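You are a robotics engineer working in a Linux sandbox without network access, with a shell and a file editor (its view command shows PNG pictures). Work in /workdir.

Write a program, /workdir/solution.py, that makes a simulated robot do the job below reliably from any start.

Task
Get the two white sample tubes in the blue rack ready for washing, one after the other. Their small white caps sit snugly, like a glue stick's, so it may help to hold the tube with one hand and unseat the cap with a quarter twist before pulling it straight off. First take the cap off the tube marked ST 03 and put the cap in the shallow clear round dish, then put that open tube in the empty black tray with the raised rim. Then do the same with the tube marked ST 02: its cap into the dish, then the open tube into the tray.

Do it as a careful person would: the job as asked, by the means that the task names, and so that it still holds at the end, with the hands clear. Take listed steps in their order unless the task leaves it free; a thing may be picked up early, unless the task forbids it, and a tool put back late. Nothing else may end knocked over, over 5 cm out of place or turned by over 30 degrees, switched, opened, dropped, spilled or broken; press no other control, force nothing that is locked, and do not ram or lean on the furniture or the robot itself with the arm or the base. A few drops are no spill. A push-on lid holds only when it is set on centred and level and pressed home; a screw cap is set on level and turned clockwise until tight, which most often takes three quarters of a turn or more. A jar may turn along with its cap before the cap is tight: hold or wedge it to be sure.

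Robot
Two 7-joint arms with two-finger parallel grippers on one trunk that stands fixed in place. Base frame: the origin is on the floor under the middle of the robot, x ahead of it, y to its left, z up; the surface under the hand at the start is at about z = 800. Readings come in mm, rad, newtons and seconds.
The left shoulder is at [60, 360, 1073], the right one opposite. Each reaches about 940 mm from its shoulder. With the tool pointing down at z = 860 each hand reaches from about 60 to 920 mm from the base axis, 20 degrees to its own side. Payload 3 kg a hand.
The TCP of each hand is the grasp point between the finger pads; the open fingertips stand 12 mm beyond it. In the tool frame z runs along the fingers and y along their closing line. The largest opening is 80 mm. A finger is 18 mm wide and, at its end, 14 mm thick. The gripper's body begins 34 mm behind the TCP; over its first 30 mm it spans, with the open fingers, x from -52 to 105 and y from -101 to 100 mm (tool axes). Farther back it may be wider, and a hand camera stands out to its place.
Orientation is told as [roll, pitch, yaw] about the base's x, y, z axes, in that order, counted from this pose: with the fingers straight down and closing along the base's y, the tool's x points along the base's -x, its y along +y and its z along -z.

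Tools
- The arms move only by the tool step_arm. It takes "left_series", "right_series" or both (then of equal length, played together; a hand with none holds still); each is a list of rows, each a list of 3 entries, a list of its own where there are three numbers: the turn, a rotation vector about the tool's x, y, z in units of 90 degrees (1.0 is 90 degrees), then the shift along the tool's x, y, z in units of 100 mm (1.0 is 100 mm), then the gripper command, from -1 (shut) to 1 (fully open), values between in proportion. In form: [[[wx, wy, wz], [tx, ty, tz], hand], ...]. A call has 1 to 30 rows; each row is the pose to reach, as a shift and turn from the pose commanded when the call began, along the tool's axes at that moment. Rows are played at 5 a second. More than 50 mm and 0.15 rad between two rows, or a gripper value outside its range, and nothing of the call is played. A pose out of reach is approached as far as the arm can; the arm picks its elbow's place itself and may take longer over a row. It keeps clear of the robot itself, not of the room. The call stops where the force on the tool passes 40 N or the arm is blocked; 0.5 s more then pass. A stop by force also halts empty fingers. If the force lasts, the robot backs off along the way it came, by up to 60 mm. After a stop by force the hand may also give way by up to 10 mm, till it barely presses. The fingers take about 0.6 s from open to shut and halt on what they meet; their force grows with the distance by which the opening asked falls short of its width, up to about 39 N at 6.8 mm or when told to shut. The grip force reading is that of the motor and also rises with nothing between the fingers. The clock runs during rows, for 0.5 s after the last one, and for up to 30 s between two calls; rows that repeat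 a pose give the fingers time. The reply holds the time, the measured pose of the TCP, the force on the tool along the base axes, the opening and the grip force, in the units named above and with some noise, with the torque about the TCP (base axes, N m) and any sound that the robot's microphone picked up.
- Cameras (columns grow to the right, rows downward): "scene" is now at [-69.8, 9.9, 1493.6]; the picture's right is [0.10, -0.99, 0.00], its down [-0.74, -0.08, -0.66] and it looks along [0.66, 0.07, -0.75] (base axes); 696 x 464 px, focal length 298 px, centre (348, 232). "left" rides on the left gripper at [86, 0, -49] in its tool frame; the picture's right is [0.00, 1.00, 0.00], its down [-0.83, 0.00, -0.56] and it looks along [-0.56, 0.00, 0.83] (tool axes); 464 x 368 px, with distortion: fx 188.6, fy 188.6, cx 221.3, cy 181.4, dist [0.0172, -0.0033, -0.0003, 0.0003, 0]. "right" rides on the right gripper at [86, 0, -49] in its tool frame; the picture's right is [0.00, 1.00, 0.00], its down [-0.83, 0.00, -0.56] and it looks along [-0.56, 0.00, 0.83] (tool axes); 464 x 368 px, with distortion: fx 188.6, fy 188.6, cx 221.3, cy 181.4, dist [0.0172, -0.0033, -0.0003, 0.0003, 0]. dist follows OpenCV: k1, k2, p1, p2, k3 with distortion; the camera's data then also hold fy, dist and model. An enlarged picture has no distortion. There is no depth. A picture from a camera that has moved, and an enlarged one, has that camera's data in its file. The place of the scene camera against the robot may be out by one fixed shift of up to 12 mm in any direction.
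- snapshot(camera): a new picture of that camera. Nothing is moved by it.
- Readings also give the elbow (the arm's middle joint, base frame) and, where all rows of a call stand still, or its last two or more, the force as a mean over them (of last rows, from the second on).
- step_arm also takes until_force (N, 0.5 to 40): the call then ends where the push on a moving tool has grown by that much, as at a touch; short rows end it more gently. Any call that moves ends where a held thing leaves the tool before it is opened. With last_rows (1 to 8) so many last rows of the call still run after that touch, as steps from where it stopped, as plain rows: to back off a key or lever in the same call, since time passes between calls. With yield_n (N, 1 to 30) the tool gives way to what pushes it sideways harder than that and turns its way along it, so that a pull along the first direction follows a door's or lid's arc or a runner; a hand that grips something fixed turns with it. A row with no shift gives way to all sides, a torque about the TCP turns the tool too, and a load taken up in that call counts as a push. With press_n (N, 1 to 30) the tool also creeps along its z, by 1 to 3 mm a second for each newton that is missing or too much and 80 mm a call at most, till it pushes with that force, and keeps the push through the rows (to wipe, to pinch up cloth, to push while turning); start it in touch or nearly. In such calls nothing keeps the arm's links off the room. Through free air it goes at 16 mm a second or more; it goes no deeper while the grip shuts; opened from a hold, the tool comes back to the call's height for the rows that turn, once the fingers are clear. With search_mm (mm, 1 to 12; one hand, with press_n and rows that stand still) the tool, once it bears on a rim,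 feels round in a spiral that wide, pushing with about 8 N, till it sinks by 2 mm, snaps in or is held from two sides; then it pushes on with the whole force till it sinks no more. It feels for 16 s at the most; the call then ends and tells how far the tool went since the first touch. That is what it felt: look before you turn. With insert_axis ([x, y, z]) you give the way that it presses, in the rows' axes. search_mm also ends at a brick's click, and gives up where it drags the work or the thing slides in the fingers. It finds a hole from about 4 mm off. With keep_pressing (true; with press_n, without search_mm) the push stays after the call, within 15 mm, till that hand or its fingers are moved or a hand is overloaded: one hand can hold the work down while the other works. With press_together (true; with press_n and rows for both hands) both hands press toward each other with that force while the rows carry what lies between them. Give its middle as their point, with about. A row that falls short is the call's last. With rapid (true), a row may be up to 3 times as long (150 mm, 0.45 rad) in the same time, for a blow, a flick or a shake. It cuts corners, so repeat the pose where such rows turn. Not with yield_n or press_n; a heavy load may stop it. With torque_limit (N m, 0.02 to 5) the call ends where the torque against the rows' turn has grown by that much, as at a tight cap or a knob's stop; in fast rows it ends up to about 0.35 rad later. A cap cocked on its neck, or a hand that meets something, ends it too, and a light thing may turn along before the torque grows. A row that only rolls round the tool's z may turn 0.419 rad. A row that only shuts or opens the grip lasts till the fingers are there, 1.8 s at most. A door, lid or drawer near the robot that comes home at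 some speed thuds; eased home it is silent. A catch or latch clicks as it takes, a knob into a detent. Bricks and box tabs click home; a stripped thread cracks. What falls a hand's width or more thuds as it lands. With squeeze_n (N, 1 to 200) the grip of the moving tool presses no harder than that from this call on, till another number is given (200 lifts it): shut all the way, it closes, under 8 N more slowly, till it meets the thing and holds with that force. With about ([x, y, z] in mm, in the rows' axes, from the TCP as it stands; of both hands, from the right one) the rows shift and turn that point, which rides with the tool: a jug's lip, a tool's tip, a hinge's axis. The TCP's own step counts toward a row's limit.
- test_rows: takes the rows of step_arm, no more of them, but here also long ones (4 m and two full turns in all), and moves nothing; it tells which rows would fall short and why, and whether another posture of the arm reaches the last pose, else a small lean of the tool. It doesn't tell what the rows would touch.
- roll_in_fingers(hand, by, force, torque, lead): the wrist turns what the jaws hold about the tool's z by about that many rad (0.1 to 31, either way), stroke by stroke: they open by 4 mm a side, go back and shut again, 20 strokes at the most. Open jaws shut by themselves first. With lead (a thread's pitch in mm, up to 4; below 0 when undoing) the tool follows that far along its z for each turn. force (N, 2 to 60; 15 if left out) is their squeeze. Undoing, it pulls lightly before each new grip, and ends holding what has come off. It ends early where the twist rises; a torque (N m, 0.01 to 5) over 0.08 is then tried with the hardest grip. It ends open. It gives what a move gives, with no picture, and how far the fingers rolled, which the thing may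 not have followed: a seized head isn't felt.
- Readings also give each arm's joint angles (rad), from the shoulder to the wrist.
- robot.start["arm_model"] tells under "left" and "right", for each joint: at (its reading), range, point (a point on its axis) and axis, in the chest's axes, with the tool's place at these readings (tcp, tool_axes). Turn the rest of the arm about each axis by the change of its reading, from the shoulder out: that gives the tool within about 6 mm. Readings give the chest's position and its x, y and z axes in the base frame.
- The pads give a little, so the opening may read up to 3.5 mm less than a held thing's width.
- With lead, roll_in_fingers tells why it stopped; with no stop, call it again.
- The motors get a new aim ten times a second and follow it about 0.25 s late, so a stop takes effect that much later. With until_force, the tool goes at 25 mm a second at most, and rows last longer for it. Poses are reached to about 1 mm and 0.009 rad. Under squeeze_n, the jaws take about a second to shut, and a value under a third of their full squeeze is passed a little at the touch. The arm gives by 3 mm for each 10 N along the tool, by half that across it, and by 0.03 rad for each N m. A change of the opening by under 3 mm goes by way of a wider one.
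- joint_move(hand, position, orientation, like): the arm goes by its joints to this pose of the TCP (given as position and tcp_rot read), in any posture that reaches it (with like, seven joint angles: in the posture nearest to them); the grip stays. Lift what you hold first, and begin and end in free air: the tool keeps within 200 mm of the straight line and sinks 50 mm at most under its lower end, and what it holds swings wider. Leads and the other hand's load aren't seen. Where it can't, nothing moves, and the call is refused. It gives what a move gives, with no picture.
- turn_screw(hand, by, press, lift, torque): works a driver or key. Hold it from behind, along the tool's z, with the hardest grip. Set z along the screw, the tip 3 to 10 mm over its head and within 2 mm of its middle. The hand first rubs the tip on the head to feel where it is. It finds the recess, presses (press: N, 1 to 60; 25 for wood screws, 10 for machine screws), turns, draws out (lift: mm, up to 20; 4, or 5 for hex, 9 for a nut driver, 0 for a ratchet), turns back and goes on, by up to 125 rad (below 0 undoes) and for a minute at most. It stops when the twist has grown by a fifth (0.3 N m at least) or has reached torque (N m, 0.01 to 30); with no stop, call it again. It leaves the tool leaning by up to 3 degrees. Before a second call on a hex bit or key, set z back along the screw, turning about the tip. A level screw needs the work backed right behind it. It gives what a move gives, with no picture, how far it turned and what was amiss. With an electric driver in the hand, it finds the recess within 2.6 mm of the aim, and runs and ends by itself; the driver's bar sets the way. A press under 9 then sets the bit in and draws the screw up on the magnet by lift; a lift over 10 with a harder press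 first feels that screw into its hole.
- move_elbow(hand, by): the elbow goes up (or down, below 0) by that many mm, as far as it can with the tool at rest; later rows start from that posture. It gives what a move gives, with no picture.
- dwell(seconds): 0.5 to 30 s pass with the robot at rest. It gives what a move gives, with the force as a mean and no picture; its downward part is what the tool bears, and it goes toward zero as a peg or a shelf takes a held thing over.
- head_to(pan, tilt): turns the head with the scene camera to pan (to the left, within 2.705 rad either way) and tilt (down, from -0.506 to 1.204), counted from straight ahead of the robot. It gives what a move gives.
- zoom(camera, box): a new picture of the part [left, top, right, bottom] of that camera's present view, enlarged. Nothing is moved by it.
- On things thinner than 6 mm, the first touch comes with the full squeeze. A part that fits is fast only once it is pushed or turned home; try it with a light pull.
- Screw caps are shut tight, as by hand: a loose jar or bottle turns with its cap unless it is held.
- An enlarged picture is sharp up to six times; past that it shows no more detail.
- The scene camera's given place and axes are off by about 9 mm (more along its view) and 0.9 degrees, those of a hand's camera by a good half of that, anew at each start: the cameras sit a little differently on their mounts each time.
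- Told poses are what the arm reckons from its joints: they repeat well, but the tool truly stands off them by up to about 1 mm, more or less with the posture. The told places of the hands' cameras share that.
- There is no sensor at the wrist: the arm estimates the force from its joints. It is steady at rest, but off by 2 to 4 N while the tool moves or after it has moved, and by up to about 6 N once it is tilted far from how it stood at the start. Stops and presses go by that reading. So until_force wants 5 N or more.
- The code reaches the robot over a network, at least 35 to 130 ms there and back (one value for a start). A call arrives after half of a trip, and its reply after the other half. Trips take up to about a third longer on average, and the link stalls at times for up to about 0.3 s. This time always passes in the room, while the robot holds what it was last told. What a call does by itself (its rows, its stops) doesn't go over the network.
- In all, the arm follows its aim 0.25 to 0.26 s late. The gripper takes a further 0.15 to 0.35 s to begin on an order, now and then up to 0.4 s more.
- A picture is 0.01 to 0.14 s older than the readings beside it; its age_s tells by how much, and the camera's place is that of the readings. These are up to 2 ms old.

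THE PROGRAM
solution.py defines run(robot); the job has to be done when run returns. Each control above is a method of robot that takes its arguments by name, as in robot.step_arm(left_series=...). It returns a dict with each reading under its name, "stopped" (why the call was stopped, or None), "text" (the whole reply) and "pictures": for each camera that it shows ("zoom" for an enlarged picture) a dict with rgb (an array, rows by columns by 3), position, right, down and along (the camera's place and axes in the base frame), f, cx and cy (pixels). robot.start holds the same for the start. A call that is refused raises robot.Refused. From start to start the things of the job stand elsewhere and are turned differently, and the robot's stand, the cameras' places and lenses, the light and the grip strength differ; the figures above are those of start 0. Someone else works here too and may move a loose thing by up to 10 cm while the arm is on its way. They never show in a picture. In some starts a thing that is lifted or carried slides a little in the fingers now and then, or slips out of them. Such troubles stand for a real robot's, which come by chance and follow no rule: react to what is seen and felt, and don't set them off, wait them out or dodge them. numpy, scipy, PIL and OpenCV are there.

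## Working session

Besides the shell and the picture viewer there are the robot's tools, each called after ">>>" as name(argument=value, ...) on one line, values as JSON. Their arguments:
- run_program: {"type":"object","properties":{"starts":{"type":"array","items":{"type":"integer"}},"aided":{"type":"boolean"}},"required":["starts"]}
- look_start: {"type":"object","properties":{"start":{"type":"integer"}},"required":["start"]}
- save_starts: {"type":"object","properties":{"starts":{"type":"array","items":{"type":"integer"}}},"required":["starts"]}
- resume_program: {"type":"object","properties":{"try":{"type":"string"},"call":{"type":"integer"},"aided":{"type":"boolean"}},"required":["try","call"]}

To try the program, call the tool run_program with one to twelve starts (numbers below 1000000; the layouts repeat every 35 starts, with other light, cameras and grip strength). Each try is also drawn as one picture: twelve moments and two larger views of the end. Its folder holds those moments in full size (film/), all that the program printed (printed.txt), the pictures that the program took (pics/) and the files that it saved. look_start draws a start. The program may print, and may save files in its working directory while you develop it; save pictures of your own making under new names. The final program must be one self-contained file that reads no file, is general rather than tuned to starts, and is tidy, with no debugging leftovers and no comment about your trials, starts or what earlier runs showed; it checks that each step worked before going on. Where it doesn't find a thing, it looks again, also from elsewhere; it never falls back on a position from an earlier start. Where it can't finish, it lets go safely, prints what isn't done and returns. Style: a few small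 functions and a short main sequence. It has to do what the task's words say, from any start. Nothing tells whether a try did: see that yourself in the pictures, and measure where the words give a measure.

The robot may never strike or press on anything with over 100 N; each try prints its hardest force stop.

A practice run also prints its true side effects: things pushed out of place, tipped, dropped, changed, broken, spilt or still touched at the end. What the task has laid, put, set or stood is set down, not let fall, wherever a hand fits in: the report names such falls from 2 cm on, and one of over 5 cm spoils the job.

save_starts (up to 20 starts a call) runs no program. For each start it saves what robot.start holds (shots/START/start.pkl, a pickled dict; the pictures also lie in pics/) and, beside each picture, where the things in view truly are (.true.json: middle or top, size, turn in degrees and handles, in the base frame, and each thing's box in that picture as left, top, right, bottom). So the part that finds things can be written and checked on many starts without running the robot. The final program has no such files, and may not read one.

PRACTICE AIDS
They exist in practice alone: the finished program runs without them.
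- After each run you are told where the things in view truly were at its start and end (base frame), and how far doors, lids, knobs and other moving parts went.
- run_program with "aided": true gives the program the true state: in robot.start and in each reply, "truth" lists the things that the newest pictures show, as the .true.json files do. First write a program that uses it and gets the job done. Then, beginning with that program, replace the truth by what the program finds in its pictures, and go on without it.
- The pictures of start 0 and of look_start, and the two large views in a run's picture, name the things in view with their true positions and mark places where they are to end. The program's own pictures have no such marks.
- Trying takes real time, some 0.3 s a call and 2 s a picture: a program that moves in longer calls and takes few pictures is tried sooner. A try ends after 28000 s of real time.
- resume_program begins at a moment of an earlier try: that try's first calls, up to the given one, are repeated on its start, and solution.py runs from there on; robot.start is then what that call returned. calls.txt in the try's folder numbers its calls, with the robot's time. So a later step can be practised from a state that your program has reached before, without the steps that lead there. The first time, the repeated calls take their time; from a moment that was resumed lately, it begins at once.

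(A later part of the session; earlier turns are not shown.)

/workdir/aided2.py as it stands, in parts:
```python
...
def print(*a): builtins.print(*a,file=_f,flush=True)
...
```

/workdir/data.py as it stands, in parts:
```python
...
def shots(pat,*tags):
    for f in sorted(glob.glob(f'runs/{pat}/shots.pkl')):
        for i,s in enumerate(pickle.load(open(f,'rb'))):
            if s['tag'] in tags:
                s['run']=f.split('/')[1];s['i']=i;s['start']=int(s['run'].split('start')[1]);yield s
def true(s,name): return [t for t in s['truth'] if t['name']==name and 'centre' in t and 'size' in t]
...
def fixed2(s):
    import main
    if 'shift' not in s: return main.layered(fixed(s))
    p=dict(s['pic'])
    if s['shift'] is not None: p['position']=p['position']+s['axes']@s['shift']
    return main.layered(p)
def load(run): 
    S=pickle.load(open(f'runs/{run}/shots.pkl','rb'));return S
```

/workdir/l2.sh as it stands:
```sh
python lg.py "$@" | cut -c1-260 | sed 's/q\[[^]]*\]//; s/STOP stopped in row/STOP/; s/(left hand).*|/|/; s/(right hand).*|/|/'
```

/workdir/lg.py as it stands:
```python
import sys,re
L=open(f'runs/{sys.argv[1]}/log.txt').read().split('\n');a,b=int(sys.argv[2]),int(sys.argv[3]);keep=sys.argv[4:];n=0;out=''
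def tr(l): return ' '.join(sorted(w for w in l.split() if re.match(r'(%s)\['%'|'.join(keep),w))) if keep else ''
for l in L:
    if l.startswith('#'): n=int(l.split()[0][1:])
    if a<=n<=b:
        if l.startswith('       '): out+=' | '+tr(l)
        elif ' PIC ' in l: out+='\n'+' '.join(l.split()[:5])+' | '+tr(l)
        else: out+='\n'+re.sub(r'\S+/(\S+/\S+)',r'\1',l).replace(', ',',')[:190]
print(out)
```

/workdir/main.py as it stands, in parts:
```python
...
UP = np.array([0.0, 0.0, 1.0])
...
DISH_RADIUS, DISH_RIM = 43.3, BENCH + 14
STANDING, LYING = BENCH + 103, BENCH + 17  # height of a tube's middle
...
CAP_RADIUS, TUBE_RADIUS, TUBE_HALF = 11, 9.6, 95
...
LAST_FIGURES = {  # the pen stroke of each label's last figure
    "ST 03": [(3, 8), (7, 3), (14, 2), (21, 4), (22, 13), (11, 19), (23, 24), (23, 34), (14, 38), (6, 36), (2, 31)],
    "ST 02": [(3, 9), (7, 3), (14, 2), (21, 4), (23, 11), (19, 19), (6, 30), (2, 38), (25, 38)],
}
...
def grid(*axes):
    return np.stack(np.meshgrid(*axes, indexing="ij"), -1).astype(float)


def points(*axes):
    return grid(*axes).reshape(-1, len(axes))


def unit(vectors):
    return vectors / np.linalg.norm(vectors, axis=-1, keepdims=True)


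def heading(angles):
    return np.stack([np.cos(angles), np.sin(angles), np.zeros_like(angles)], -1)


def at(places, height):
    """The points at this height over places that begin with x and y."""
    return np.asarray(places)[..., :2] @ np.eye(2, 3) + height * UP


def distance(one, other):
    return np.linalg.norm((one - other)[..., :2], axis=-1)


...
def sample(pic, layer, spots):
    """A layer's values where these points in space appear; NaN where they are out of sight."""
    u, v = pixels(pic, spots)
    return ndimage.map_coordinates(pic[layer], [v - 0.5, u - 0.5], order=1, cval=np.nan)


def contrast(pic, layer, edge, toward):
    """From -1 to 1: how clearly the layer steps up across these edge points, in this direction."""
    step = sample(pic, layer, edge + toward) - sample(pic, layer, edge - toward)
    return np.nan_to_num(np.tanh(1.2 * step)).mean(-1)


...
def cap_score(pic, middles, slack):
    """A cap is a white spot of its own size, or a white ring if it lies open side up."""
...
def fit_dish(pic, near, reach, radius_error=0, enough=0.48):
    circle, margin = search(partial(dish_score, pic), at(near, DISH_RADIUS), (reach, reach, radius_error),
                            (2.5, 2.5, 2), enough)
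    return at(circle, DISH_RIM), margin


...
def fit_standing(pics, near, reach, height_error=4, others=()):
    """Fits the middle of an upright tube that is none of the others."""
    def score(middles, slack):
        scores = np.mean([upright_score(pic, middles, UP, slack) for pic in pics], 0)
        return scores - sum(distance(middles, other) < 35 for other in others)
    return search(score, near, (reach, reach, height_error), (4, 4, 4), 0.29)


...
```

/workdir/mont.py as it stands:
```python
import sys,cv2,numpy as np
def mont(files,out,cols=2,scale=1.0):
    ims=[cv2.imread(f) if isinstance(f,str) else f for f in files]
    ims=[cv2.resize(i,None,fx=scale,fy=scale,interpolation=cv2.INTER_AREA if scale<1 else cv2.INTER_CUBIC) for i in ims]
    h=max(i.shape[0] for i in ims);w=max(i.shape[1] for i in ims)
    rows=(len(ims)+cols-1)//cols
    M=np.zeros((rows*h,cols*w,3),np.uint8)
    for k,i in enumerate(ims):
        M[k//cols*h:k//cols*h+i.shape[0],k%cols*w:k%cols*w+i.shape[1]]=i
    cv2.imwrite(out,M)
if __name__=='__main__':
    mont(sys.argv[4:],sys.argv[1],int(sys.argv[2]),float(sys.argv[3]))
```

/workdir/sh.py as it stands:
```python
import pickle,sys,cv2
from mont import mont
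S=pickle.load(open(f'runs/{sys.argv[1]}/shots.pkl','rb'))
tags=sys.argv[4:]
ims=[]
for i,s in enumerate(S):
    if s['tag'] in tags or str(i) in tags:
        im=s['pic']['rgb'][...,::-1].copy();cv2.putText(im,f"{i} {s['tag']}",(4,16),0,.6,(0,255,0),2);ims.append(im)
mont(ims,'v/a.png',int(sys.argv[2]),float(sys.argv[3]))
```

```bash
cd /workdir; python3 sm.py 053 | cut -c1-170; cp main.py solution.py
```

```text
== 053_start152 g 39.3  tubes [36, -1]z817 [-35, -9]z817 caps r14z812t0 r16z812t0 moved rack6 dish1 tray0  
      #210 TROUBLE injected drop 1 1.46 [ 489.4  -60.5 1059.1]
      #211 316.6 left put_tube/take_tube/fingers  [489.4, -60.4, 1059.1] F [-2.3, 0.6, -0.3] w 21.3 0.1   heard:thud
      #213 TROUBLE left the tool
== 053_start153 g 26.5  tubes [35, -1]z817 [-29, -2]z817 caps r12z812t0 r16z812t0 moved rack4 dish0 tray0  
      #123 TROUBLE injected drop 0 0.98 [ 557.5 -117.4 1059.4]
      #124 166.6 left put_tube/take_tube/fingers  [557.6, -117.3, 1059.5] F [0.3, -3.3, 4.1] w 20.9 0.0   heard:thud
      #126 TROUBLE left the tool
== 053_start154 g 30.5  tubes [42, 1]z817 [-488, -136]z903 caps r265z808t0 r11z813t0 moved rack4 dish0 tray0  Stopped: the right hand met something on its way down. Not d
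      #175 259.9 right put_cap/lower_cap/lower  [682.6, -234.6, 833.5] F [-0.2, -0.6, -0.4] w 22.2 29.5  STOP  7 (right hand): the force on the tool changed by as much as
      #175 TROUBLE the right hand met something on its way down
      #184 270.4 right put_cap/lower_cap/lower  [684.4, -237.8, 833.4] F [-0.6, -0.7, -1.1] w 22.0 29.5  STOP  7 (right hand): the force on the tool changed by as much as
      #184 TROUBLE the right hand met something on its way down
      #193 280.9 right put_cap/lower_cap/lower  [681.6, -234.9, 833.7] F [-0.8, 1.8, -0.1] w 21.8 30.1  STOP  7 (right hand): the force on the tool changed by as much as 
      #193 TROUBLE the right hand met something on its way down
      #202 291.5 right put_cap/lower_cap/lower  [683.2, -238.5, 833.4] F [1.5, 0.4, 0.1] w 21.6 29.7  STOP  8 (right hand): the force on the tool changed by as much as wa
      #202 TROUBLE the right hand met something on its way down
      #211 302.2 right put_cap/lower_cap/lower  [681.3, -236.5, 833.4] F [0.0, 1.1, 0.8] w 21.6 29.5  STOP  8 (right hand): the force on the tool changed by as much as wa
      #211 TROUBLE the right hand met something on its way down
      #220 312.6 right put_cap/lower_cap/lower  [681.9, -236.7, 833.4] F [0.5, 0.6, 0.6] w 21.4 30.0  STOP  7 (right hand): the force on the tool changed by as much as wa
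      #220 TROUBLE the right hand met something on its way down
== 053_start155 g 27.9  tubes [36, -1]z817 [-29, -4]z817 caps r9z812t0 r17z812t0 moved rack6 dish1 tray0  
      #127 TROUBLE injected drop 0 0.4 [ 683.  -169.2 1060.1]
      #128 182.6 left put_tube/take_tube/fingers  [682.6, -169.1, 1060.1] F [1.5, 0.8, -1.1] w 20.8 0.0   heard:thud
      #130 TROUBLE left the tool
== 053_start156 g 22.5  tubes [97, -51]z814 [-69, 456]z903 caps r240z995t0 r12z813t0 moved rack2 dish1 tray227  Stopped: the tray is not found. Not done: put ST 03 in the
      #126 170.5 left over_tray/swing_over/jump joint_move [521.5, 12.0, 1063.1] F [0.1, 0.6, -0.9] w 0.0 17.4  STOP stopped (left hand): the held thing left the tool; th
      #126 TROUBLE stopped (left hand): the held thing left the tool; the commanded pose is now the measured one
      #176 248.8 left put_tube/lay_tube/over_tray  [499.9, 201.5, 1066.6] F [0.3, 0.4, 1.3] w 0.0 16.7  STOP  7 (left hand): the held thing left the tool; the commanded p
      #176 TROUBLE stopped in row 7 (left hand): the held thing left the tool; the commanded pose is now the measured one
      #222 MOVED tray [458 151 812] -> [ 457  151 1048]
      #223 MOVED tray [ 457  151 1048] -> [ 426   61 1047]
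      #224 MOVED tray [ 426   61 1047] -> [ 459  253 1068]
      #225 TROUBLE the tray is not where it was seen
      #226 MOVED tray [ 459  253 1068] -> [ 565  347 1169]
      #232 TROUBLE the tray is not found
      #238 TROUBLE the tray is not found
      #244 TROUBLE the tray is not found
      #245 MOVED tray [ 565  346 1170] -> [566 345 836]
      #246 379.2 left finish/lower  [471.4, 399.7, 816.8] F [-1.7, 1.8, 2.3] w 24.3 22.3  STOP  11 (left hand): the force on the tool changed by as much as was asked; the
      #246 MOVED tray [566 345 836] -> [566 346 817]
== 053_start157 g 27.5  tubes [-39, -2]z817 [-47, 83]z831 caps r30z817t142 r19z812t0 moved rack1 dish4 tray9  Stopped: the left hand does not reach its place. Not done: p
      #212 TROUBLE injected drop 1 1.4 [ 488.2  -10.4 1059.5]
      #213 309.2 left put_tube/take_tube/fingers  [488.0, -10.4, 1059.6] F [-3.4, -0.6, 0.5] w 21.0 0.0   heard:thud
      #215 TROUBLE left the tool
      #263 TROUBLE refused joint_move it found no way there; nothing moved [424.32108186670337, 329.00439154359566, 1060.0]
      #265 TROUBLE the left hand does not reach its place
      #265 TROUBLE refused joint_move it found no way there; nothing moved [470.0, 400.0, 1180.0]
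      #267 TROUBLE the left hand does not reach its place
      #267 TROUBLE refused joint_move it found no way there; nothing moved [470.0, 400.0, 1180.0]
      #269 TROUBLE the left hand does not reach its place
      #269 TROUBLE refused joint_move it found no way there; nothing moved [470.0, 400.0, 1180.0]
      #271 TROUBLE the left hand does not reach its place
      #271 TROUBLE refused joint_move it found no way there; nothing moved [470.0, 400.0, 1180.0]
      #273 TROUBLE the left hand does not reach its place
      #273 TROUBLE refused joint_move it found no way there; nothing moved [470.0, 400.0, 1180.0]
      #275 TROUBLE the left hand does not reach its place
      #278 422.6 left finish/lower  [469.5, 400.5, 831.6] F [-0.7, 0.2, 0.4] w 16.9 27.0  STOP  7 (left hand): the force on the tool changed by as much as was asked; the 
== 053_start158 g 31.4  tubes [-35, 1]z817 [31, 0]z817 caps r12z812t0 r15z812t0 moved rack3 dish1 tray0  
      #208 TROUBLE injected drop 1 0.58 [ 659.6  -49.  1060.1]
      #209 295.5 left put_tube/take_tube/fingers  [659.5, -49.3, 1060.5] F [0.7, 0.7, -0.3] w 21.1 0.0   heard:thud
      #211 TROUBLE left the tool
== 053_start159 g 44.7  tubes [-32, 2]z817 [34, 3]z817 caps r6z812t0 r17z812t0 moved rack3 dish2 tray0  
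      #124 TROUBLE injected drop 0 1.47 [ 584.3 -141.9 1060.8]
      #125 171.1 left put_tube/take_tube/fingers  [584.4, -141.8, 1061.0] F [-0.8, 1.2, 0.8] w 20.8 0.0   heard:thud
      #127 TROUBLE left the tool
      #173 248.6 left pick_up_tube/lift_lying/lower  [432.8, -98.2, 813.2] F [-2.3, -2.4, 0.9] w 33.6 0.0  STOP  10 (left hand): the force on the tool changed by as much 
== 053_start160 g 22.5  tubes [-34, -1]z817 [34, 1]z817 caps r15z812t0 r13z812t0 moved rack4 dish0 tray0  
      #122 TROUBLE injected drop 0 0.22 [ 652.2 -166.6 1059.8]
      #123 167.4 left put_tube/take_tube/fingers  [652.3, -166.5, 1059.9] F [1.3, 1.6, -0.7] w 21.5 0.0   heard:thud
      #125 TROUBLE left the tool
== 053_start161 g 39.8  tubes [65, -86]z830 [262, -589]z903 caps r292z995t0 r12z812t0 moved rack2 dish0 tray444  Stopped: the tray is not found. Not done: put ST 03 in th
      #124 TROUBLE injected drop 0 1.0 [ 555.4 -166.1 1059.7]
      #125 166.8 left put_tube/take_tube/fingers  [555.4, -165.9, 1059.9] F [-0.3, -1.2, 1.6] w 21.1 0.1   heard:thud
      #127 TROUBLE left the tool
      #174 MOVED tray [450  37 812] -> [443  24 814]
      #175 MOVED tray [443  24 814] -> [ 442   25 1046]
      #176 MOVED tray [ 442   25 1046] -> [ 353  120 1060]
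      #177 MOVED tray [ 353  120 1060] -> [ 536  190 1080]
      #178 TROUBLE the tray is not where it was seen
      #179 MOVED tray [ 536  189 1080] -> [ 396  473 1181]
      #185 TROUBLE the tray is not found
      #191 TROUBLE the tray is not found
      #197 TROUBLE the tray is not found
      #203 TROUBLE the tray is not found
      #204 MOVED tray [ 396  472 1180] -> [394 471 846]
      #205 308.4 left finish/lower  [468.9, 400.4, 833.2] F [0.2, -1.3, -0.5] w 19.3 38.8  STOP  6 (left hand): the force on the tool changed by as much as was asked; the
      #205 MOVED tray [394 471 846] -> [395 472 830]
      #206 MOVED tray [395 472 830] -> [394 475 812]
```

```bash
cd /workdir && sh l2.sh 053_start154 84 100 cap dish | cut -c1-220; echo; sh l2.sh 053_start154 166 176 cap dish tube| cut -c1-240; python3 - <<'E'
from data import *
from main import *
for r in('053_start154','043_start119','033_start84','024_start49'):
  try: S=load(r)
  except Exception as e: print(e);continue
  for i,s in enumerate(S):
    if s['tag']=='lower_cap': x=-s['axes'][:,0];print(r,i,s['pos'],round(np.arctan2(x[1],x[0]),2))
S=load('053_start154')
seen={}
for s in S:
    for t in s['truth']:
        if 'tester' in t['name'] or 'valve' in t['name']: seen[t['name']]=t
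for t in seen.values(): print(t)
E
```

```text
#84 118.3 right lower_cap/look_into_dish  [692.0,-243.0,1061.5] F [-1.2,0.6,-0.6] w 21.7 29.8   | cap[635,-49,995]/-80/0 cap[694,-245,1069]/-164/8 dish[696,-238,807]/-161/0
#85 PIC 24 right put_cap/lower_cap/look_into_dish | cap[635,-49,995]/-80/0 cap[694,-245,1069]/-164/8 dish[696,-238,807]/-161/0
   FIT fit_dish [696.88,-234.84,814.0] 0.46
   FIT caps_in []
#87 119.5 right put_cap/lower_cap  [684.7,-228.9,1059.1] F [1.1,-0.7,-2.8] w 21.8 30.4   | cap[635,-49,995]/-80/0 cap[687,-230,1067]/-158/8 dish[696,-238,807]/-161/0
#88 121.5 right put_cap/lower_cap  [685.5,-228.8,901.3] F [-0.5,-0.8,-1.0] w 21.7 29.9   | cap[635,-49,995]/-80/0 cap[687,-230,909]/-158/8 dish[696,-238,807]/-161/0
#89 PIC 25 right put_cap/lower_cap | cap[635,-49,995]/-80/0 cap[687,-230,909]/-158/8 dish[696,-238,807]/-161/0
   FIT fit_dish [696.44,-238.25,814.0] 0.46
#90 124.2 right lower_cap/lower  [684.2,-232.4,847.3] F [2.1,-0.4,-1.3] w 21.7 29.9   | cap[635,-49,995]/-80/0 cap[686,-233,855]/-158/7 dish[696,-238,807]/-161/0
#91 126.8 right lower_cap/lower  [684.3,-232.2,817.9] F [0.0,0.1,-1.6] w 21.7 29.1   | cap[635,-49,995]/-80/0 cap[686,-233,826]/-158/7 dish[696,-238,807]/-161/0
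#92 PIC 26 right put_cap/release_cap/edges_between_fingers | cap[635,-49,995]/-80/0 cap[686,-234,826]/-158/7 dish[696,-238,807]/-161/0
#94 128.3 right release_cap/fingers  [684.3,-232.3,817.8] F [0.1,0.1,-1.3] w 30.7 0.2   | cap[635,-49,995]/-80/0 cap[686,-231,813]/-159/0 dish[696,-238,807]/-161/0
#95 129.1 right release_cap/rise  [684.3,-232.4,824.0] F [0.7,0.1,-1.7] w 30.7 0.1   | cap[635,-49,995]/-80/0 cap[686,-231,813]/-159/0 dish[696,-238,807]/-161/0
#96 PIC 27 right put_cap/release_cap/edges_between_fingers | cap[635,-49,995]/-80/0 cap[686,-231,813]/-159/0 dish[696,-238,807]/-161/0
#98 131.0 right put_cap/release_cap  [684.1,-232.2,848.8] F [-0.9,-0.5,-1.4] w 30.7 0.1   | cap[635,-49,995]/-80/0 cap[686,-231,813]/-159/0 dish[696,-238,807]/-161/0
#99 132.8 right release_cap/rise  [684.7,-232.4,1060.3] F [0.5,0.3,-1.7] w 30.7 0.0   | cap[635,-49,995]/-80/0 cap[686,-231,813]/-159/0 dish[696,-238,807]/-161/0
#100 133.6 right cap_arrived/look_into_dish  [696.9,-235.0,1060.4] F [0.4,-0.7,0.0] w 30.7 0.1   | cap[635,-49,995]/-80/0 cap[686,-231,813]/-159/0 dish[696,-238,807]/-161/0


#166 244.8 left park_left/leave_rack  [460.3,43.4,1061.2] F [0.8,1.9,0.3] w 50.1 0.1   | cap[635,-49,1068]/16/4 cap[686,-231,813]/-159/0 dish[696,-238,807]/-161/0 tube[416,452,817]/-81/94 tube[634,-50,903]/-73/0
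#167 247.8 left park_left/jump joint_move [470.2,399.8,1179.5] F [-0.4,1.0,-1.0] w 50.1 0.0   | cap[635,-50,1068]/16/4 cap[686,-231,813]/-159/0 dish[696,-238,807]/-161/0 tube[416,452,817]/-81/94 tube[634,-50,903]/-73/0
#168 251.7 right lower_cap/look_into_dish  [698.7,-236.6,1061.0] F [0.6,0.1,-2.5] w 22.4 30.5   | cap[686,-231,813]/-159/0 cap[699,-237,1068]/-96/7 dish[696,-238,807]/-161/0 tube[416,452,817]/-81/94 tube[634,-50,903]/-73/0
#169 PIC 43 right put_cap/lower_cap/look_into_dish | cap[686,-231,813]/-159/0 cap[699,-237,1068]/-96/7 dish[696,-238,807]/-161/0 tube[416,452,817]/-81/94 tube[634,-50,903]/-73/0
   FIT fit_dish [698.28,-234.69,814.0] 0.37
   FIT caps_in []
#171 253.1 right put_cap/lower_cap  [684.6,-234.2,1059.5] F [0.4,0.9,0.0] w 22.4 30.2   | cap[684,-234,1066]/-96/7 cap[686,-231,813]/-159/0 dish[696,-238,807]/-161/0 tube[416,452,817]/-81/94 tube[634,-50,903]/-73/0
#172 255.1 right put_cap/lower_cap  [683.9,-234.8,901.0] F [0.1,-1.4,0.4] w 22.4 30.0   | cap[684,-235,908]/-96/7 cap[686,-231,813]/-159/0 dish[696,-238,807]/-161/0 tube[416,452,817]/-81/94 tube[634,-50,903]/-73/0
#173 PIC 44 right put_cap/lower_cap | cap[683,-235,908]/-96/7 cap[686,-231,813]/-159/0 dish[696,-238,807]/-161/0 tube[416,452,817]/-81/94 tube[634,-50,903]/-73/0
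   FIT fit_dish [695.81,-235.28,814.0] 0.47
#174 257.9 right lower_cap/lower  [682.5,-235.5,847.6] F [-0.1,-1.7,-0.4] w 22.4 30.1   | cap[682,-236,854]/-95/7 cap[686,-231,813]/-159/0 dish[696,-238,807]/-161/0 tube[416,452,817]/-81/94 tube[634,-50,903]/-73/0
#175 259.9 right lower_cap/lower  [682.6,-234.6,833.5] F [-0.2,-0.6,-0.4] w 22.2 29.5  STOP 7 | cap[682,-235,840]/-95/7 cap[686,-231,813]/-159/1 dish[696,-238,807]
TROUBLE the right hand met something on its way down
#176 261.7 right look_into_dish/rise  [680.3,-235.0,1059.3] F [1.1,-0.5,0.0] w 22.2 30.1   | cap[680,-235,1066]/-95/7 cap[686,-231,813]/-159/0 dish[696,-238,807]/-161/0 tube[416,452,817]/-81/94 tube[634,-50,903]/-73/0
053_start154 25 [ 685.5 -228.8  901.3] -0.4
053_start154 44 [ 683.9 -234.8  901. ] 0.0
053_start154 46 [ 685.  -235.3  900.5] 0.0
053_start154 48 [ 681.9 -236.   901. ] -0.0
053_start154 50 [ 684.  -235.2  900.2] 0.0
053_start154 52 [ 683.6 -235.8  900.1] -0.0
053_start154 54 [ 681.4 -236.3  900.5] 0.0
043_start119 25 [ 687.4 -232.9  900.9] -0.4
043_start119 48 [ 717.5 -235.3  900.6] -0.0
{'name': 'tester power switch', 'centre': [836.0, -253.0, 891.0], 'moves': 'turns', 'axis': [0.0, 1.0, 0.0], 'pivot': [837.0, -253.0, 887.0], 'now': -0.0, 'shut_open': [0.0, 18.0]}
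{'name': 'tester lid', 'centre': [950.0, -370.0, 945.0], 'handles': [[904.0, -370.0, 983.0]], 'moves': 'turns', 'axis': [0.0, 1.0, 0.0], 'pivot': [1015.0, -370.0, 947.0], 'now': -0.0, 'shut_open': [0.0, 100.0]}
{'name': 'vent valve', 'centre': [838.0, -480.0, 902.0], 'handles': [[838.0, -480.0, 907.0]], 'moves': 'turns', 'axis': [0.0, 0.0, -1.0], 'pivot': [838.0, -480.0, 885.0], 'now': 0.0, 'shut_open': [0.0, 90.0]}
{'name': 'vacuum seal tester', 'centre': [900.0, -370.0, 868.0], 'size': [320.0, 250.0, 135.0], 'yaw': -90.0, 'tilt': 0, 'foot_top_z': [800.0, 935.0]}
```

View /workdir/runs/053_start154/film.png

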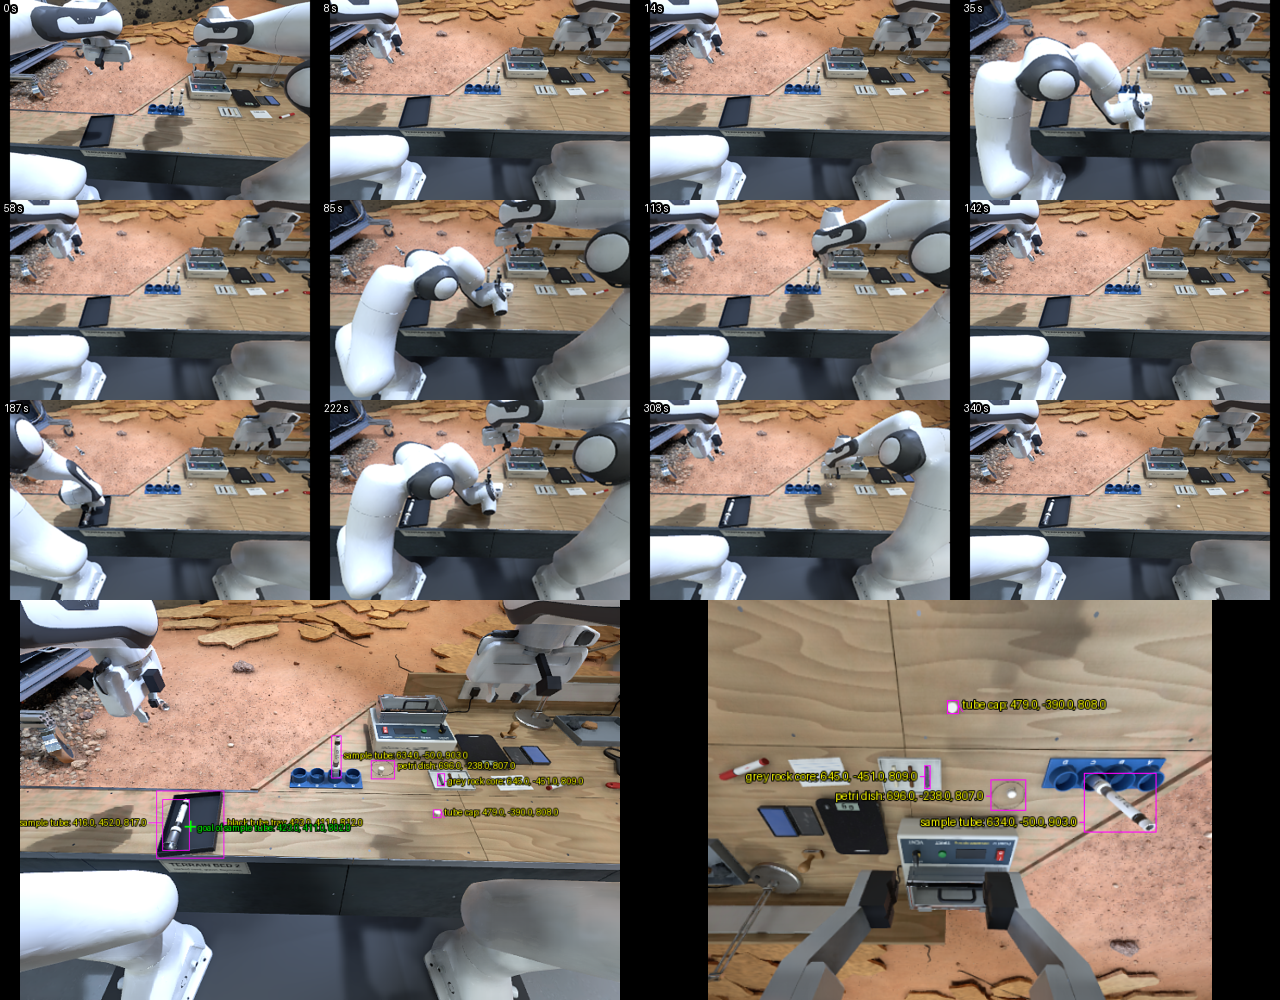

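```bash
cd /workdir; python3 sh.py 053_start154 4 0.9 28 43 44 45; grep "caps_in" runs/053_start154/log.txt | head -5
```

```text
   FIT caps_in []
   FIT caps_in [[689.44, -230.41, 814.0]]
   FIT caps_in []
   FIT caps_in []
   FIT caps_in []
```

View /workdir/v/a.png

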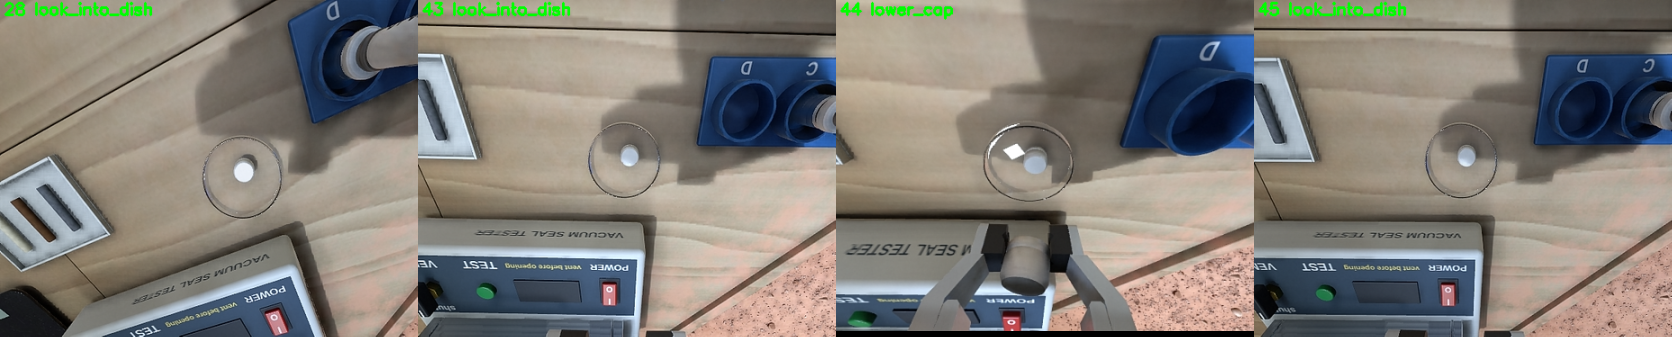

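```bash
cd /workdir && cat > t48.py <<'E'
from data import *
from main import *
import os
D=[]
for f in sorted(glob.glob('runs/0[2345]*/shots.pkl')):
    run=f.split('/')[1]
    if run<'024': continue
    S=pickle.load(open(f,'rb'));n=0
    for i,s in enumerate(S):
        if s['tag']=='look_into_dish' and 'shift' in s and true(s,'petri dish'):
            n+=1
            if n>5: break
            s['run']=run;s['i']=i;D.append(s)
print(len(D));pickle.dump(D,open('dishes.pkl','wb'))
E
python3 t48.py; cat > t49.py <<'E'
from data import *
from main import *
import sys
D=pickle.load(open('dishes.pkl','rb'))
def logs(p): return np.log(cv2.GaussianBlur(np.float32(p['rgb']),(0,0),.6)+8)
VAR={'old':lambda p:p['white'],'blue':lambda p:2.5*p['blue'],'B+1.5':lambda p:logs(p)[...,2]+1.5*p['blue'],'B+3':lambda p:(logs(p)[...,2]+3*p['blue'])*.7,'clip':lambda p:logs(p)[...,2]+2*np.minimum(p['blue'],.1)}
R={k:[] for k in VAR}
for s in D:
    p=fixed2(s);d0=np.array(true(s,'petri dish')[0]['centre'],float);dish,m=fit_dish(p,d0,12)
    if m<0: continue
    C=[np.array(t['centre'])+at(dish-d0,0) for t in true(s,'tube cap') if t['centre'][2]<830 and distance(np.array(t['centre']),d0)<40]
    spots=dish+points(np.arange(-33,34,1.5),np.arange(-33,34,1.5),[0]);spots=spots[np.linalg.norm(spots-dish,axis=1)<DISH_RADIUS-8]
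    for k,f in VAR.items():
        sc=cap_score(dict(p,white=f(p)),spots,0);v=[];e=[0]
        for n in range(len(C)+1):
            b=spots[sc.argmax()];v.append(round(float(sc.max()),2));sc[distance(spots,b)<17]=-9
            if n<len(C): e.append(min(distance(b,c) for c in C))
        R[k].append((min(v[:-1]+[9]),v[-1],round(max(e),1),s['run'],s['i'],len(C)))
for k,r in R.items():
    print('==',k,len(r));print('true',[(a[0],a[3][:3]+a[3][9:],a[4]) for a in sorted(r)[:9]]);print('false',[(a[1],a[3][:3]+a[3][9:],a[4],a[5]) for a in sorted(r,key=lambda a:-a[1])[:7]]);print('err',[(a[2],a[3][:3]+a[3][9:],a[4]) for a in sorted(r,key=lambda a:-a[2])[:4]])
E
python3 t49.py
```

```text
234
== old 234
true [(0.18, '053154', 47), (0.19, '053154', 45), (0.21, '053154', 43), (0.53, '045122', 51), (0.54, '045127', 52), (0.54, '045127', 56), (0.55, '045122', 47), (0.55, '045122', 28), (0.58, '045127', 28)]
false [(0.88, '042109', 24, 0), (0.41, '051145', 24, 0), (0.14, '045123', 28, 1), (0.13, '045123', 47, 2), (0.12, '042106', 47, 2), (0.12, '043106', 47, 2), (0.12, '043118', 47, 2)]
err [(np.float64(5.2), '051150', 47), (np.float64(5.1), '045126', 59), (np.float64(4.6), '04291', 43), (np.float64(4.6), '053161', 28)]
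== blue 234
true [(0.32, '045122', 51), (0.36, '053157', 47), (0.38, '045122', 47), (0.38, '053154', 28), (0.39, '045128', 36), (0.39, '045122', 28), (0.4, '042107', 47), (0.41, '053157', 28), (0.41, '043118', 43)]
false [(0.69, '042109', 24, 0), (0.31, '051145', 24, 0), (0.06, '042105', 24, 0), (0.05, '053158', 24, 0), (0.04, '042105', 28, 1), (0.04, '042105', 43, 1), (0.04, '042105', 47, 2)]
err [(np.float64(5.2), '051150', 47), (np.float64(5.1), '045126', 59), (np.float64(4.6), '045122', 51), (np.float64(4.6), '045126', 28)]
== B+1.5 234
true [(0.54, '045122', 51), (0.55, '045122', 47), (0.56, '045122', 28), (0.61, '043118', 43), (0.64, '043118', 28), (0.67, '043118', 47), (0.7, '042110', 43), (0.71, '053154', 43), (0.71, '053154', 47)]
false [(0.98, '042109', 24, 0), (0.42, '051145', 24, 0), (0.14, '045123', 28, 1), (0.13, '045123', 47, 2), (0.12, '042106', 47, 2), (0.12, '043106', 47, 2), (0.12, '043118', 47, 2)]
err [(np.float64(5.2), '051150', 47), (np.float64(5.1), '045126', 59), (np.float64(4.7), '04291', 47), (np.float64(4.7), '04293', 47)]
== B+3 234
true [(0.54, '045122', 47), (0.54, '045122', 51), (0.57, '045122', 28), (0.6, '043118', 43), (0.63, '043118', 28), (0.67, '043118', 47), (0.69, '053157', 47), (0.7, '051147', 43), (0.72, '051147', 28)]
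false [(0.99, '042109', 24, 0), (0.42, '051145', 24, 0), (0.12, '043118', 47, 2), (0.1, '043118', 43, 1), (0.1, '045123', 28, 1), (0.1, '045123', 47, 2), (0.09, '042106', 47, 2)]
err [(np.float64(5.2), '051150', 47), (np.float64(5.1), '045126', 59), (np.float64(4.7), '042107', 47), (np.float64(4.7), '04293', 47)]
== clip 234
true [(0.62, '045122', 47), (0.62, '045122', 51), (0.64, '045122', 28), (0.69, '043118', 43), (0.73, '043118', 28), (0.76, '043118', 47), (0.77, '053154', 45), (0.77, '053154', 43), (0.77, '053154', 47)]
false [(1.12, '042109', 24, 0), (0.48, '051145', 24, 0), (0.14, '043118', 47, 2), (0.14, '045123', 28, 1), (0.14, '051141', 49, 2), (0.13, '042106', 47, 2), (0.13, '045123', 47, 2)]
err [(np.float64(5.2), '051150', 47), (np.float64(5.1), '045126', 59), (np.float64(4.7), '04293', 47), (np.float64(4.6), '04291', 43)]
```

```bash
cd /workdir && sed -i "s/^VAR=.*/VAR={'pale':lambda p:logs(p).min(2)+2*np.minimum(p['blue'],.1)}/" t49.py && python3 t49.py; cat > t50.py <<'E'
from data import *
from main import *
P=pickle.load(open('pairs.pkl','rb'))
def marg(pic,tube,layer):
    across, scores = unit(np.cross(UP, pic["position"] - tube)), []
    for radius, top in ((10.5, 100), (8, 95.5)):
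        sides = [contrast(pic, layer, tube + side * radius * across + points([0], [0], [88, 91, 94]), -side * across) for side in (-1, 1)]
        scores.append(sum(sides) + 2 * contrast(pic, layer, tube + top * UP + np.outer([-4, 0, 4], across), -2 * UP))
    return round(float(scores[0]-scores[1]),2)
def rm(pic,tube):
    angle, height = grid(np.arange(-1.2, 1.2, 0.25 / TUBE_RADIUS), np.arange(37, 53, 0.25)).transpose(2, 0, 1)
    x, y, _ = pic["position"] - tube
    surface = tube + TUBE_RADIUS * heading(np.arctan2(y, x) + angle) + height[..., None] * UP
    label = np.nan_to_num(sample(pic, "light", surface))
    ink, match = np.float32(np.percentile(label, 90, axis=1, keepdims=True) - label), []
    for mark, stroke in LAST_FIGURES.items():
        figure = cv2.polylines(np.zeros((46, 33), np.float32), [np.int32(stroke) + 3], False, 1.0, 4)
        match.append(cv2.matchTemplate(ink, figure, cv2.TM_CCOEFF_NORMED).max())
    return match
R=[];M=[]
for a,b in P:
    if a['path'][1]!='inspect': continue
    near=at(b['pos']+[85,20,0],STANDING)
    T=[t for t in true(b,'sample tube') if distance(np.array(t['centre']),near)<30 and 880<t['centre'][2]<910 and t['tilt']<3]
    if not T: continue
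    pics=[fixed2(a),fixed2(b)];tube,m=fit_standing(pics,near,20);p=pics[1]
    p['pale']=np.log(cv2.GaussianBlur(np.float32(p['rgb']),(0,0),.6)+8).min(2)+2*np.minimum(p['blue'],.1)
    c=any(distance(np.array(t['centre']),tube)<10 and 985<t['centre'][2]<1000 for t in true(b,'tube cap'))
    R.append((c,marg(p,tube,'white'),marg(p,tube,'pale'),a['run'],a['i']))
    if a['path'][0]=='read_labels':
        m=rm(p,tube);M.append((round(float(m[0]-m[1])*(1 if T[0]['yaw']<-95 else -1),2),round(float(max(m)),2),a['run'],a['i']))
for j in(1,2):
    print('capped',sorted([(r[j],)+r[3:] for r in R if r[0]])[:5]);print('open',sorted([(r[j],)+r[3:] for r in R if not r[0]])[-5:])
print(len(M),sorted(M)[:6])
E
python3 t50.py
```

```text
== pale 234
true [(0.61, '045122', 51), (0.62, '045122', 47), (0.63, '053154', 45), (0.64, '053154', 43), (0.64, '053154', 47), (0.64, '045122', 28), (0.69, '043118', 43), (0.73, '043118', 28), (0.76, '043118', 47)]
false [(1.11, '042109', 24, 0), (0.48, '051145', 24, 0), (0.14, '043118', 47, 2), (0.14, '045123', 28, 1), (0.14, '051141', 49, 2), (0.13, '042106', 47, 2), (0.13, '045123', 47, 2)]
err [(np.float64(5.2), '051150', 47), (np.float64(5.1), '045126', 59), (np.float64(4.7), '04293', 47), (np.float64(4.6), '04291', 43)]
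capped [(1.6, '033_start87', 17), (1.66, '033_start87', 22), (1.69, '033_start87', 15), (2.56, '045_start128', 23), (2.71, '030_start78', 42)]
open [(-2.73, '030_start82', 38), (-2.71, '043_start121', 52), (-2.6, '043_start113', 52), (-2.48, '045_start125', 37), (-2.34, '042_start110', 52)]
capped [(1.96, '033_start87', 15), (1.97, '033_start87', 17), (2.02, '033_start87', 22), (2.49, '045_start128', 23), (2.91, '030_start78', 42)]
open [(-2.75, '043_start113', 52), (-2.72, '043_start121', 52), (-2.69, '030_start82', 38), (-2.48, '045_start125', 37), (-2.41, '042_start110', 52)]
108 [(0.19, 0.76, '045_start123', 17), (0.19, 0.8, '043_start113', 17), (0.19, 0.81, '042_start90', 17), (0.2, 0.79, '030_start74', 17), (0.2, 0.8, '043_start119', 17), (0.21, 0.8, '035_start88', 17)]
```

```bash
cd /workdir && sh l2.sh 053_start156 118 127 tube | cut -c1-200; sh l2.sh 053_start156 168 178 tube tray| cut -c1-220;  sh l2.sh 053_start156 217 222 tube tray| cut -c1-220; echo; sh l2.sh 053_start161 168 175 tube tray| cut -c1-220; echo; grep -A14 "^#261 " runs/053_start157/log.txt | grep -v "^      " | cut -c1-330
```

```text
#118 159.7 left inspect/views_of  [601.0,-186.6,919.7] F [-0.1,1.2,-5.0] w 50.2 0.0   | tube[683,-166,903]/-78/0 tube[685,-100,903]/-80/0
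#119 PIC 34 left find_tube/inspect/views_of | tube[683,-166,903]/-78/0 tube[685,-100,903]/-80/0
   FIT fit_standing [681.44,-167.19,903.75] 0.27
   FIT fit_standing [681.44,-167.19,904.5] 0.27
#121 161.9 left take_tube/grip_tube  [677.9,-168.2,914.9] F [-1.8,-1.3,-2.8] w 50.2 0.0   | tube[683,-166,903]/-78/0 tube[685,-100,903]/-80/0
#122 163.4 left grasp/fingers  [678.6,-167.3,914.0] F [-1.1,0.2,-3.0] w 17.6 22.5   | tube[683,-167,904]/-78/1 tube[685,-100,903]/-80/0
#123 166.0 left put_tube/take_tube  [678.8,-167.7,1060.3] F [-2.5,-0.4,-6.4] w 17.6 21.5   | tube[683,-168,1050]/-78/0 tube[685,-100,903]/-80/0
#124 167.6 left take_tube/leave_rack  [556.6,-168.0,1059.9] F [0.1,0.9,-5.4] w 17.4 21.9   | tube[561,-168,1050]/-78/0 tube[685,-100,903]/-80/0
#125 169.1 left take_tube/leave_rack  [510.6,-10.9,1060.5] F [-1.5,-0.6,-1.8] w 18.4 0.0   | tube[497,-11,1018]/-99/29 tube[685,-100,903]/-80/0
#126 170.5 left swing_over/jump joint_move [521.5,12.0,1063.1] F [0.1,0.6,-0.9] w 0.0 17.4  STOP stopped | tube[543,-22,814]/-85/93 tube[685,-100,903]/-80/0
TROUBLE stopped (left hand): the held thing left the tool; the commanded pose is now the measured one
#127 173.2 left park_left/jump joint_move [470.1,399.5,1180.2] F [0.7,1.8,1.9] w 0.0 17.2   | tube[543,-22,814]/-85/93 tube[685,-100,903]/-80/0

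#168 227.8 left pick_up_tube/lift_lying  [555.4,-23.4,1059.6] F [1.5,1.4,0.3] w 33.8 0.1   | tray[459,148,812]/79/0 tube[543,-22,814]/-85/93 tube[685,-100,903]/-80/0
#169 237.1 left lift_lying/lower  [553.9,-23.6,843.5] F [-0.3,1.5,3.0] w 33.8 0.0   | tray[459,148,812]/79/0 tube[543,-22,814]/-85/93 tube[685,-100,903]/-80/0
#170 239.8 left lift_lying/lower  [554.3,-22.9,814.0] F [-0.7,0.9,0.7] w 33.8 0.1   | tray[459,148,812]/79/0 tube[543,-22,814]/-85/93 tube[685,-100,903]/-80/0
#171 241.2 left grasp/fingers  [554.5,-22.9,814.2] F [-0.3,0.7,1.8] w 17.4 22.1   | tray[459,148,812]/79/0 tube[543,-24,814]/-85/94 tube[685,-100,903]/-80/0
#172 243.1 left lift_lying/rise  [555.2,-21.9,1059.6] F [1.3,1.8,0.5] w 17.4 21.6   | tray[459,148,812]/79/0 tube[544,-23,1060]/-85/94 tube[685,-100,903]/-80/0
#173 244.8 left swing_over/jump joint_move [502.3,141.3,1059.9] F [2.3,0.9,-0.6] w 17.4 22.2   | tray[459,148,812]/79/0 tube[491,144,1059]/-101/90 tube[685,-100,903]/-80/0
#174 246.5 left lay_tube/over_tray  [535.3,333.9,1079.1] F [-0.8,-0.4,-0.4] w 17.3 21.9   | tray[459,148,812]/79/0 tube[524,336,1079]/-101/90 tube[685,-100,903]/-80/0
#175 PIC 48 left lay_tube/over_tray/look_past_tube | tray[459,148,812]/79/0 tube[524,336,1079]/-101/90 tube[685,-100,903]/-80/0
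   FIT fit_tray [461.25,149.38,-0.19] 0.35
#176 248.8 left lay_tube/over_tray  [499.9,201.5,1066.6] F [0.3,0.4,1.3] w 0.0 16.7  STOP 7 | tray[458,145,812]/80/0 tube[528,229,817]/77/92 tube[685,-100,903]/-
TROUBLE stopped in row 7 (left hand): the held thing left the tool; the commanded pose is now the measured one
#177 251.4 left park_left/jump joint_move [470.0,400.8,1179.7] F [2.1,0.8,0.5] w 0.0 17.1   | tube[528,229,817]/77/92 tube[685,-100,903]/-80/0
#178 252.5 right survey/overview head_to [479.2,-400.7,1218.5] F [0.8,1.2,1.9] w 30.7 0.0   | tube[528,229,817]/77/92 tube[685,-100,903]/-80/0

#217 306.6 left lift_lying/fingers  [512.0,162.4,1059.2] F [0.6,0.3,1.6] w 34.6 0.0   | tray[458,145,812]/80/0 tube[528,229,817]/77/92 tube[685,-100,903]/-80/0
#218 307.6 left pick_up_tube/lift_lying  [539.5,223.7,1060.4] F [1.1,2.1,0.8] w 34.6 0.2   | tray[458,145,812]/80/0 tube[528,229,817]/77/92 tube[685,-100,903]/-80/0
#219 316.6 left lift_lying/lower  [539.2,225.1,846.2] F [0.7,2.0,0.6] w 34.6 0.1   | tray[458,145,812]/80/0 tube[528,229,817]/77/92 tube[685,-100,903]/-80/0
#220 319.2 left lift_lying/lower  [538.4,225.1,815.9] F [0.1,1.2,3.0] w 34.6 0.0   | tray[458,145,812]/80/0 tube[528,229,817]/77/92 tube[685,-100,903]/-80/0
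#221 325.0 left grasp/fingers  [538.5,225.0,816.0] F [-0.5,1.8,2.4] w 24.5 22.3   | tray[458,151,812]/78/0 tube[529,232,818]/77/92 tube[685,-100,903]/-80/0
#222 326.9 left lift_lying/rise  [538.5,223.2,1059.3] F [0.4,2.1,-0.6] w 24.5 22.4   | tray[457,151,1048]/78/6 tube[528,230,1061]/76/91 tube[685,-100,903]/-80/0


#168 PIC 47 left pick_up_tube/lift_lying/look_from | tray[450,37,812]/21/0 tube[544,-19,830]/40/101 tube[686,-100,903]/-80/0
   FIT fit_propped [544.19,-17.69,2.08,829.75,-0.19] 0.44
#170 229.1 left lift_lying/fingers  [602.9,10.7,1059.8] F [-1.0,0.8,0.6] w 33.6 0.0   | tray[450,37,812]/21/0 tube[544,-19,830]/40/101 tube[686,-100,903]/-80/0
#171 230.1 left pick_up_tube/lift_lying  [539.9,-8.2,1059.8] F [0.9,-0.1,0.8] w 33.6 0.0   | tray[450,37,812]/21/0 tube[544,-19,830]/40/101 tube[686,-100,903]/-80/0
#172 238.7 left lift_lying/lower  [538.4,-9.3,857.7] F [-0.3,-0.7,1.3] w 33.6 0.1   | tray[450,37,812]/21/0 tube[544,-19,830]/40/101 tube[686,-100,903]/-80/0
#173 241.3 left lift_lying/lower  [539.2,-9.5,827.6] F [-0.9,-1.3,0.3] w 33.6 0.0   | tray[450,37,812]/21/0 tube[544,-19,830]/40/101 tube[686,-100,903]/-80/0
#174 247.0 left grasp/fingers  [539.3,-9.3,827.5] F [-0.8,-1.4,0.7] w 19.5 38.8   | tray[443,24,814]/28/1 tube[545,-19,831]/43/102 tube[686,-100,903]/-80/0
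#175 248.8 left lift_lying/rise  [538.6,-8.5,1060.2] F [-0.3,0.1,-1.9] w 19.5 38.8   | tray[442,25,1046]/27/1 tube[543,-18,1063]/43/102 tube[686,-100,903]/-80/0

#261 384.5 left pick_up_tube/lift_lying/lower  [364.5, -142.9, 814.1] F [0.6, -0.1, 0.9] w 34.3 0.0 q[2.1,1.2,-1.2,1.9,1.3,1.2,1.9] 
#262 385.9 left lift_lying/grasp/fingers  [364.0, -142.8, 814.2] F [0.3, 0.4, -0.3] w 17.4 26.5 q[2.1,1.2,-1.2,1.9,1.3,1.2,1.9] 
#263 388.1 left pick_up_tube/lift_lying/rise  [363.5, -142.4, 1060.3] F [1.5, 0.9, -0.5] w 17.4 27.2 q[2.2,1.0,-1.6,1.8,0.9,1.5,2.0] 
TROUBLE refused joint_move it found no way there; nothing moved [424.32108186670337, 329.00439154359566, 1060.0]
#264 389.9 left over_tray/swing_over/jump  [381.3, -3.0, 1061.2] F [0.0, -0.5, -0.1] w 17.4 27.0 q[2.1,1.7,-2.1,2.1,1.4,2.1,2.1]  left hand out of reach, approached as far as the arm can:row 6 (row 6: joint 2, 7 at its end (1 is at the shoulder); short by 27.0 mm and 0.122 rad)
#265 390.7 left over_tray/swing_over/jump  [383.8, 8.6, 1061.3] F [-0.9, 0.3, -0.8] w 17.4 27.1 q[2.1,1.7,-2.1,2.1,1.3,2.1,2.1]  left hand out of reach, approached as far as the arm can:row 1 (row 1: joint 2, 7 at its end (1 is at the shoulder); short by 16.0 mm and 0.087 rad)
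TROUBLE the left hand does not reach its place
TROUBLE refused joint_move it found no way there; nothing moved [470.0, 400.0, 1180.0]
#266 391.6 left park/park_left/jump  [384.8, 11.6, 1062.1] F [0.3, -0.6, -1.2] w 17.4 26.8 q[2.1,1.7,-2.1,2.1,1.3,2.1,2.1]  left hand out of reach, approached as far as the arm can:row 1 (row 1: joint 2, 7 at its end (1 is at the shoulder); short by 15.0 mm and 0.105 rad)
```

```bash
cd /workdir && ls runs/043_start117 runs/053_start156; for f in runs/0*/log.txt; do n=$(grep -c "STOP.*held thing left" $f); if [ $n -gt 0 ] && ! grep -q injected $f; then echo $f $n; grep -A1 "STOP.*held thing left" $f | sed 's/F \[.*w /w /; s/q\[.*//; s/cap\[[^ ]* *//g; s/dish\[[^ ]* *//; s/rack\[[^ ]* *//' | grep -v "^--" | cut -c1-150; fi; done
```

```text
runs/043_start117:
calls.txt
film
film.png
log.txt
pics
printed.txt
shots.pkl
solution.py

runs/053_start156:
calls.txt
film
film.png
log.txt
pics
printed.txt
shots.pkl
solution.py
runs/024_start49/log.txt 1
#124 127.6 left over_tray/swing_over/jump joint_move [536.1, 352.5, 984.1] w the measured one heard:thud
       tube[591,248,825]/-67/87 tube[636,-49,903]/-80/0 tray[423,411,812]/99/0 
runs/027_start53/log.txt 1
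#123 123.8 left over_tray/swing_over/jump joint_move [577.3, 301.6, 1069.1] w the measured one heard:thud, thud
       tube[648,166,822]/-55/89 tube[735,-48,903]/-80/0 tray[508,372,812]/-102/0 
runs/035_start86/log.txt 1
#205 256.1 left take_tube/pick_up_tube/rise  [478.5, 175.4, 1036.0] w the measured one
       tube[483,165,828]/-107/87 tube[685,-99,903]/-80/0 tray[459,148,812]/79/0 
runs/043_start106/log.txt 2
#212 250.1 left over_tray/swing_over/jump joint_move [569.0, 255.7, 1065.8] w the measured one heard:thud, thud
       tube[524,391,817]/70/94 tube[596,25,814]/110/94 tray[509,359,812]/-111/0 
#246 305.4 left take_tube/pick_up_tube/rise  [603.4, 26.1, 1002.0] w the measured one
       tube[524,391,817]/70/94 tube[601,24,814]/115/93 tray[509,359,812]/-111/0
runs/043_start117/log.txt 2
#128 139.4 left put_tube/lay_tube/over_tray  [445.4, 195.2, 1065.0] w the measured one heard:thud
       tube[578,149,822]/-75/89 tube[637,-101,903]/-80/0 tray[418,238,812]/97/0 
#247 308.5 left put_tube/take_tube/leave_rack  [499.0, -86.2, 1060.0] w the measured one
       tube[413,268,817]/-81/94 tube[516,-102,895]/-58/0 tray[418,238,812]/97/0 
runs/053_start156/log.txt 2
#126 170.5 left over_tray/swing_over/jump joint_move [521.5, 12.0, 1063.1] w the measured one heard:thud
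       tube[543,-22,814]/-85/93 tube[685,-100,903]/-80/0 tray[459,148,812]/79/0 
#176 248.8 left put_tube/lay_tube/over_tray  [499.9, 201.5, 1066.6] w the measured one heard:thud
       tube[528,229,817]/77/92 tube[685,-100,903]/-80/0 tray[458,145,812]/80/0 
```

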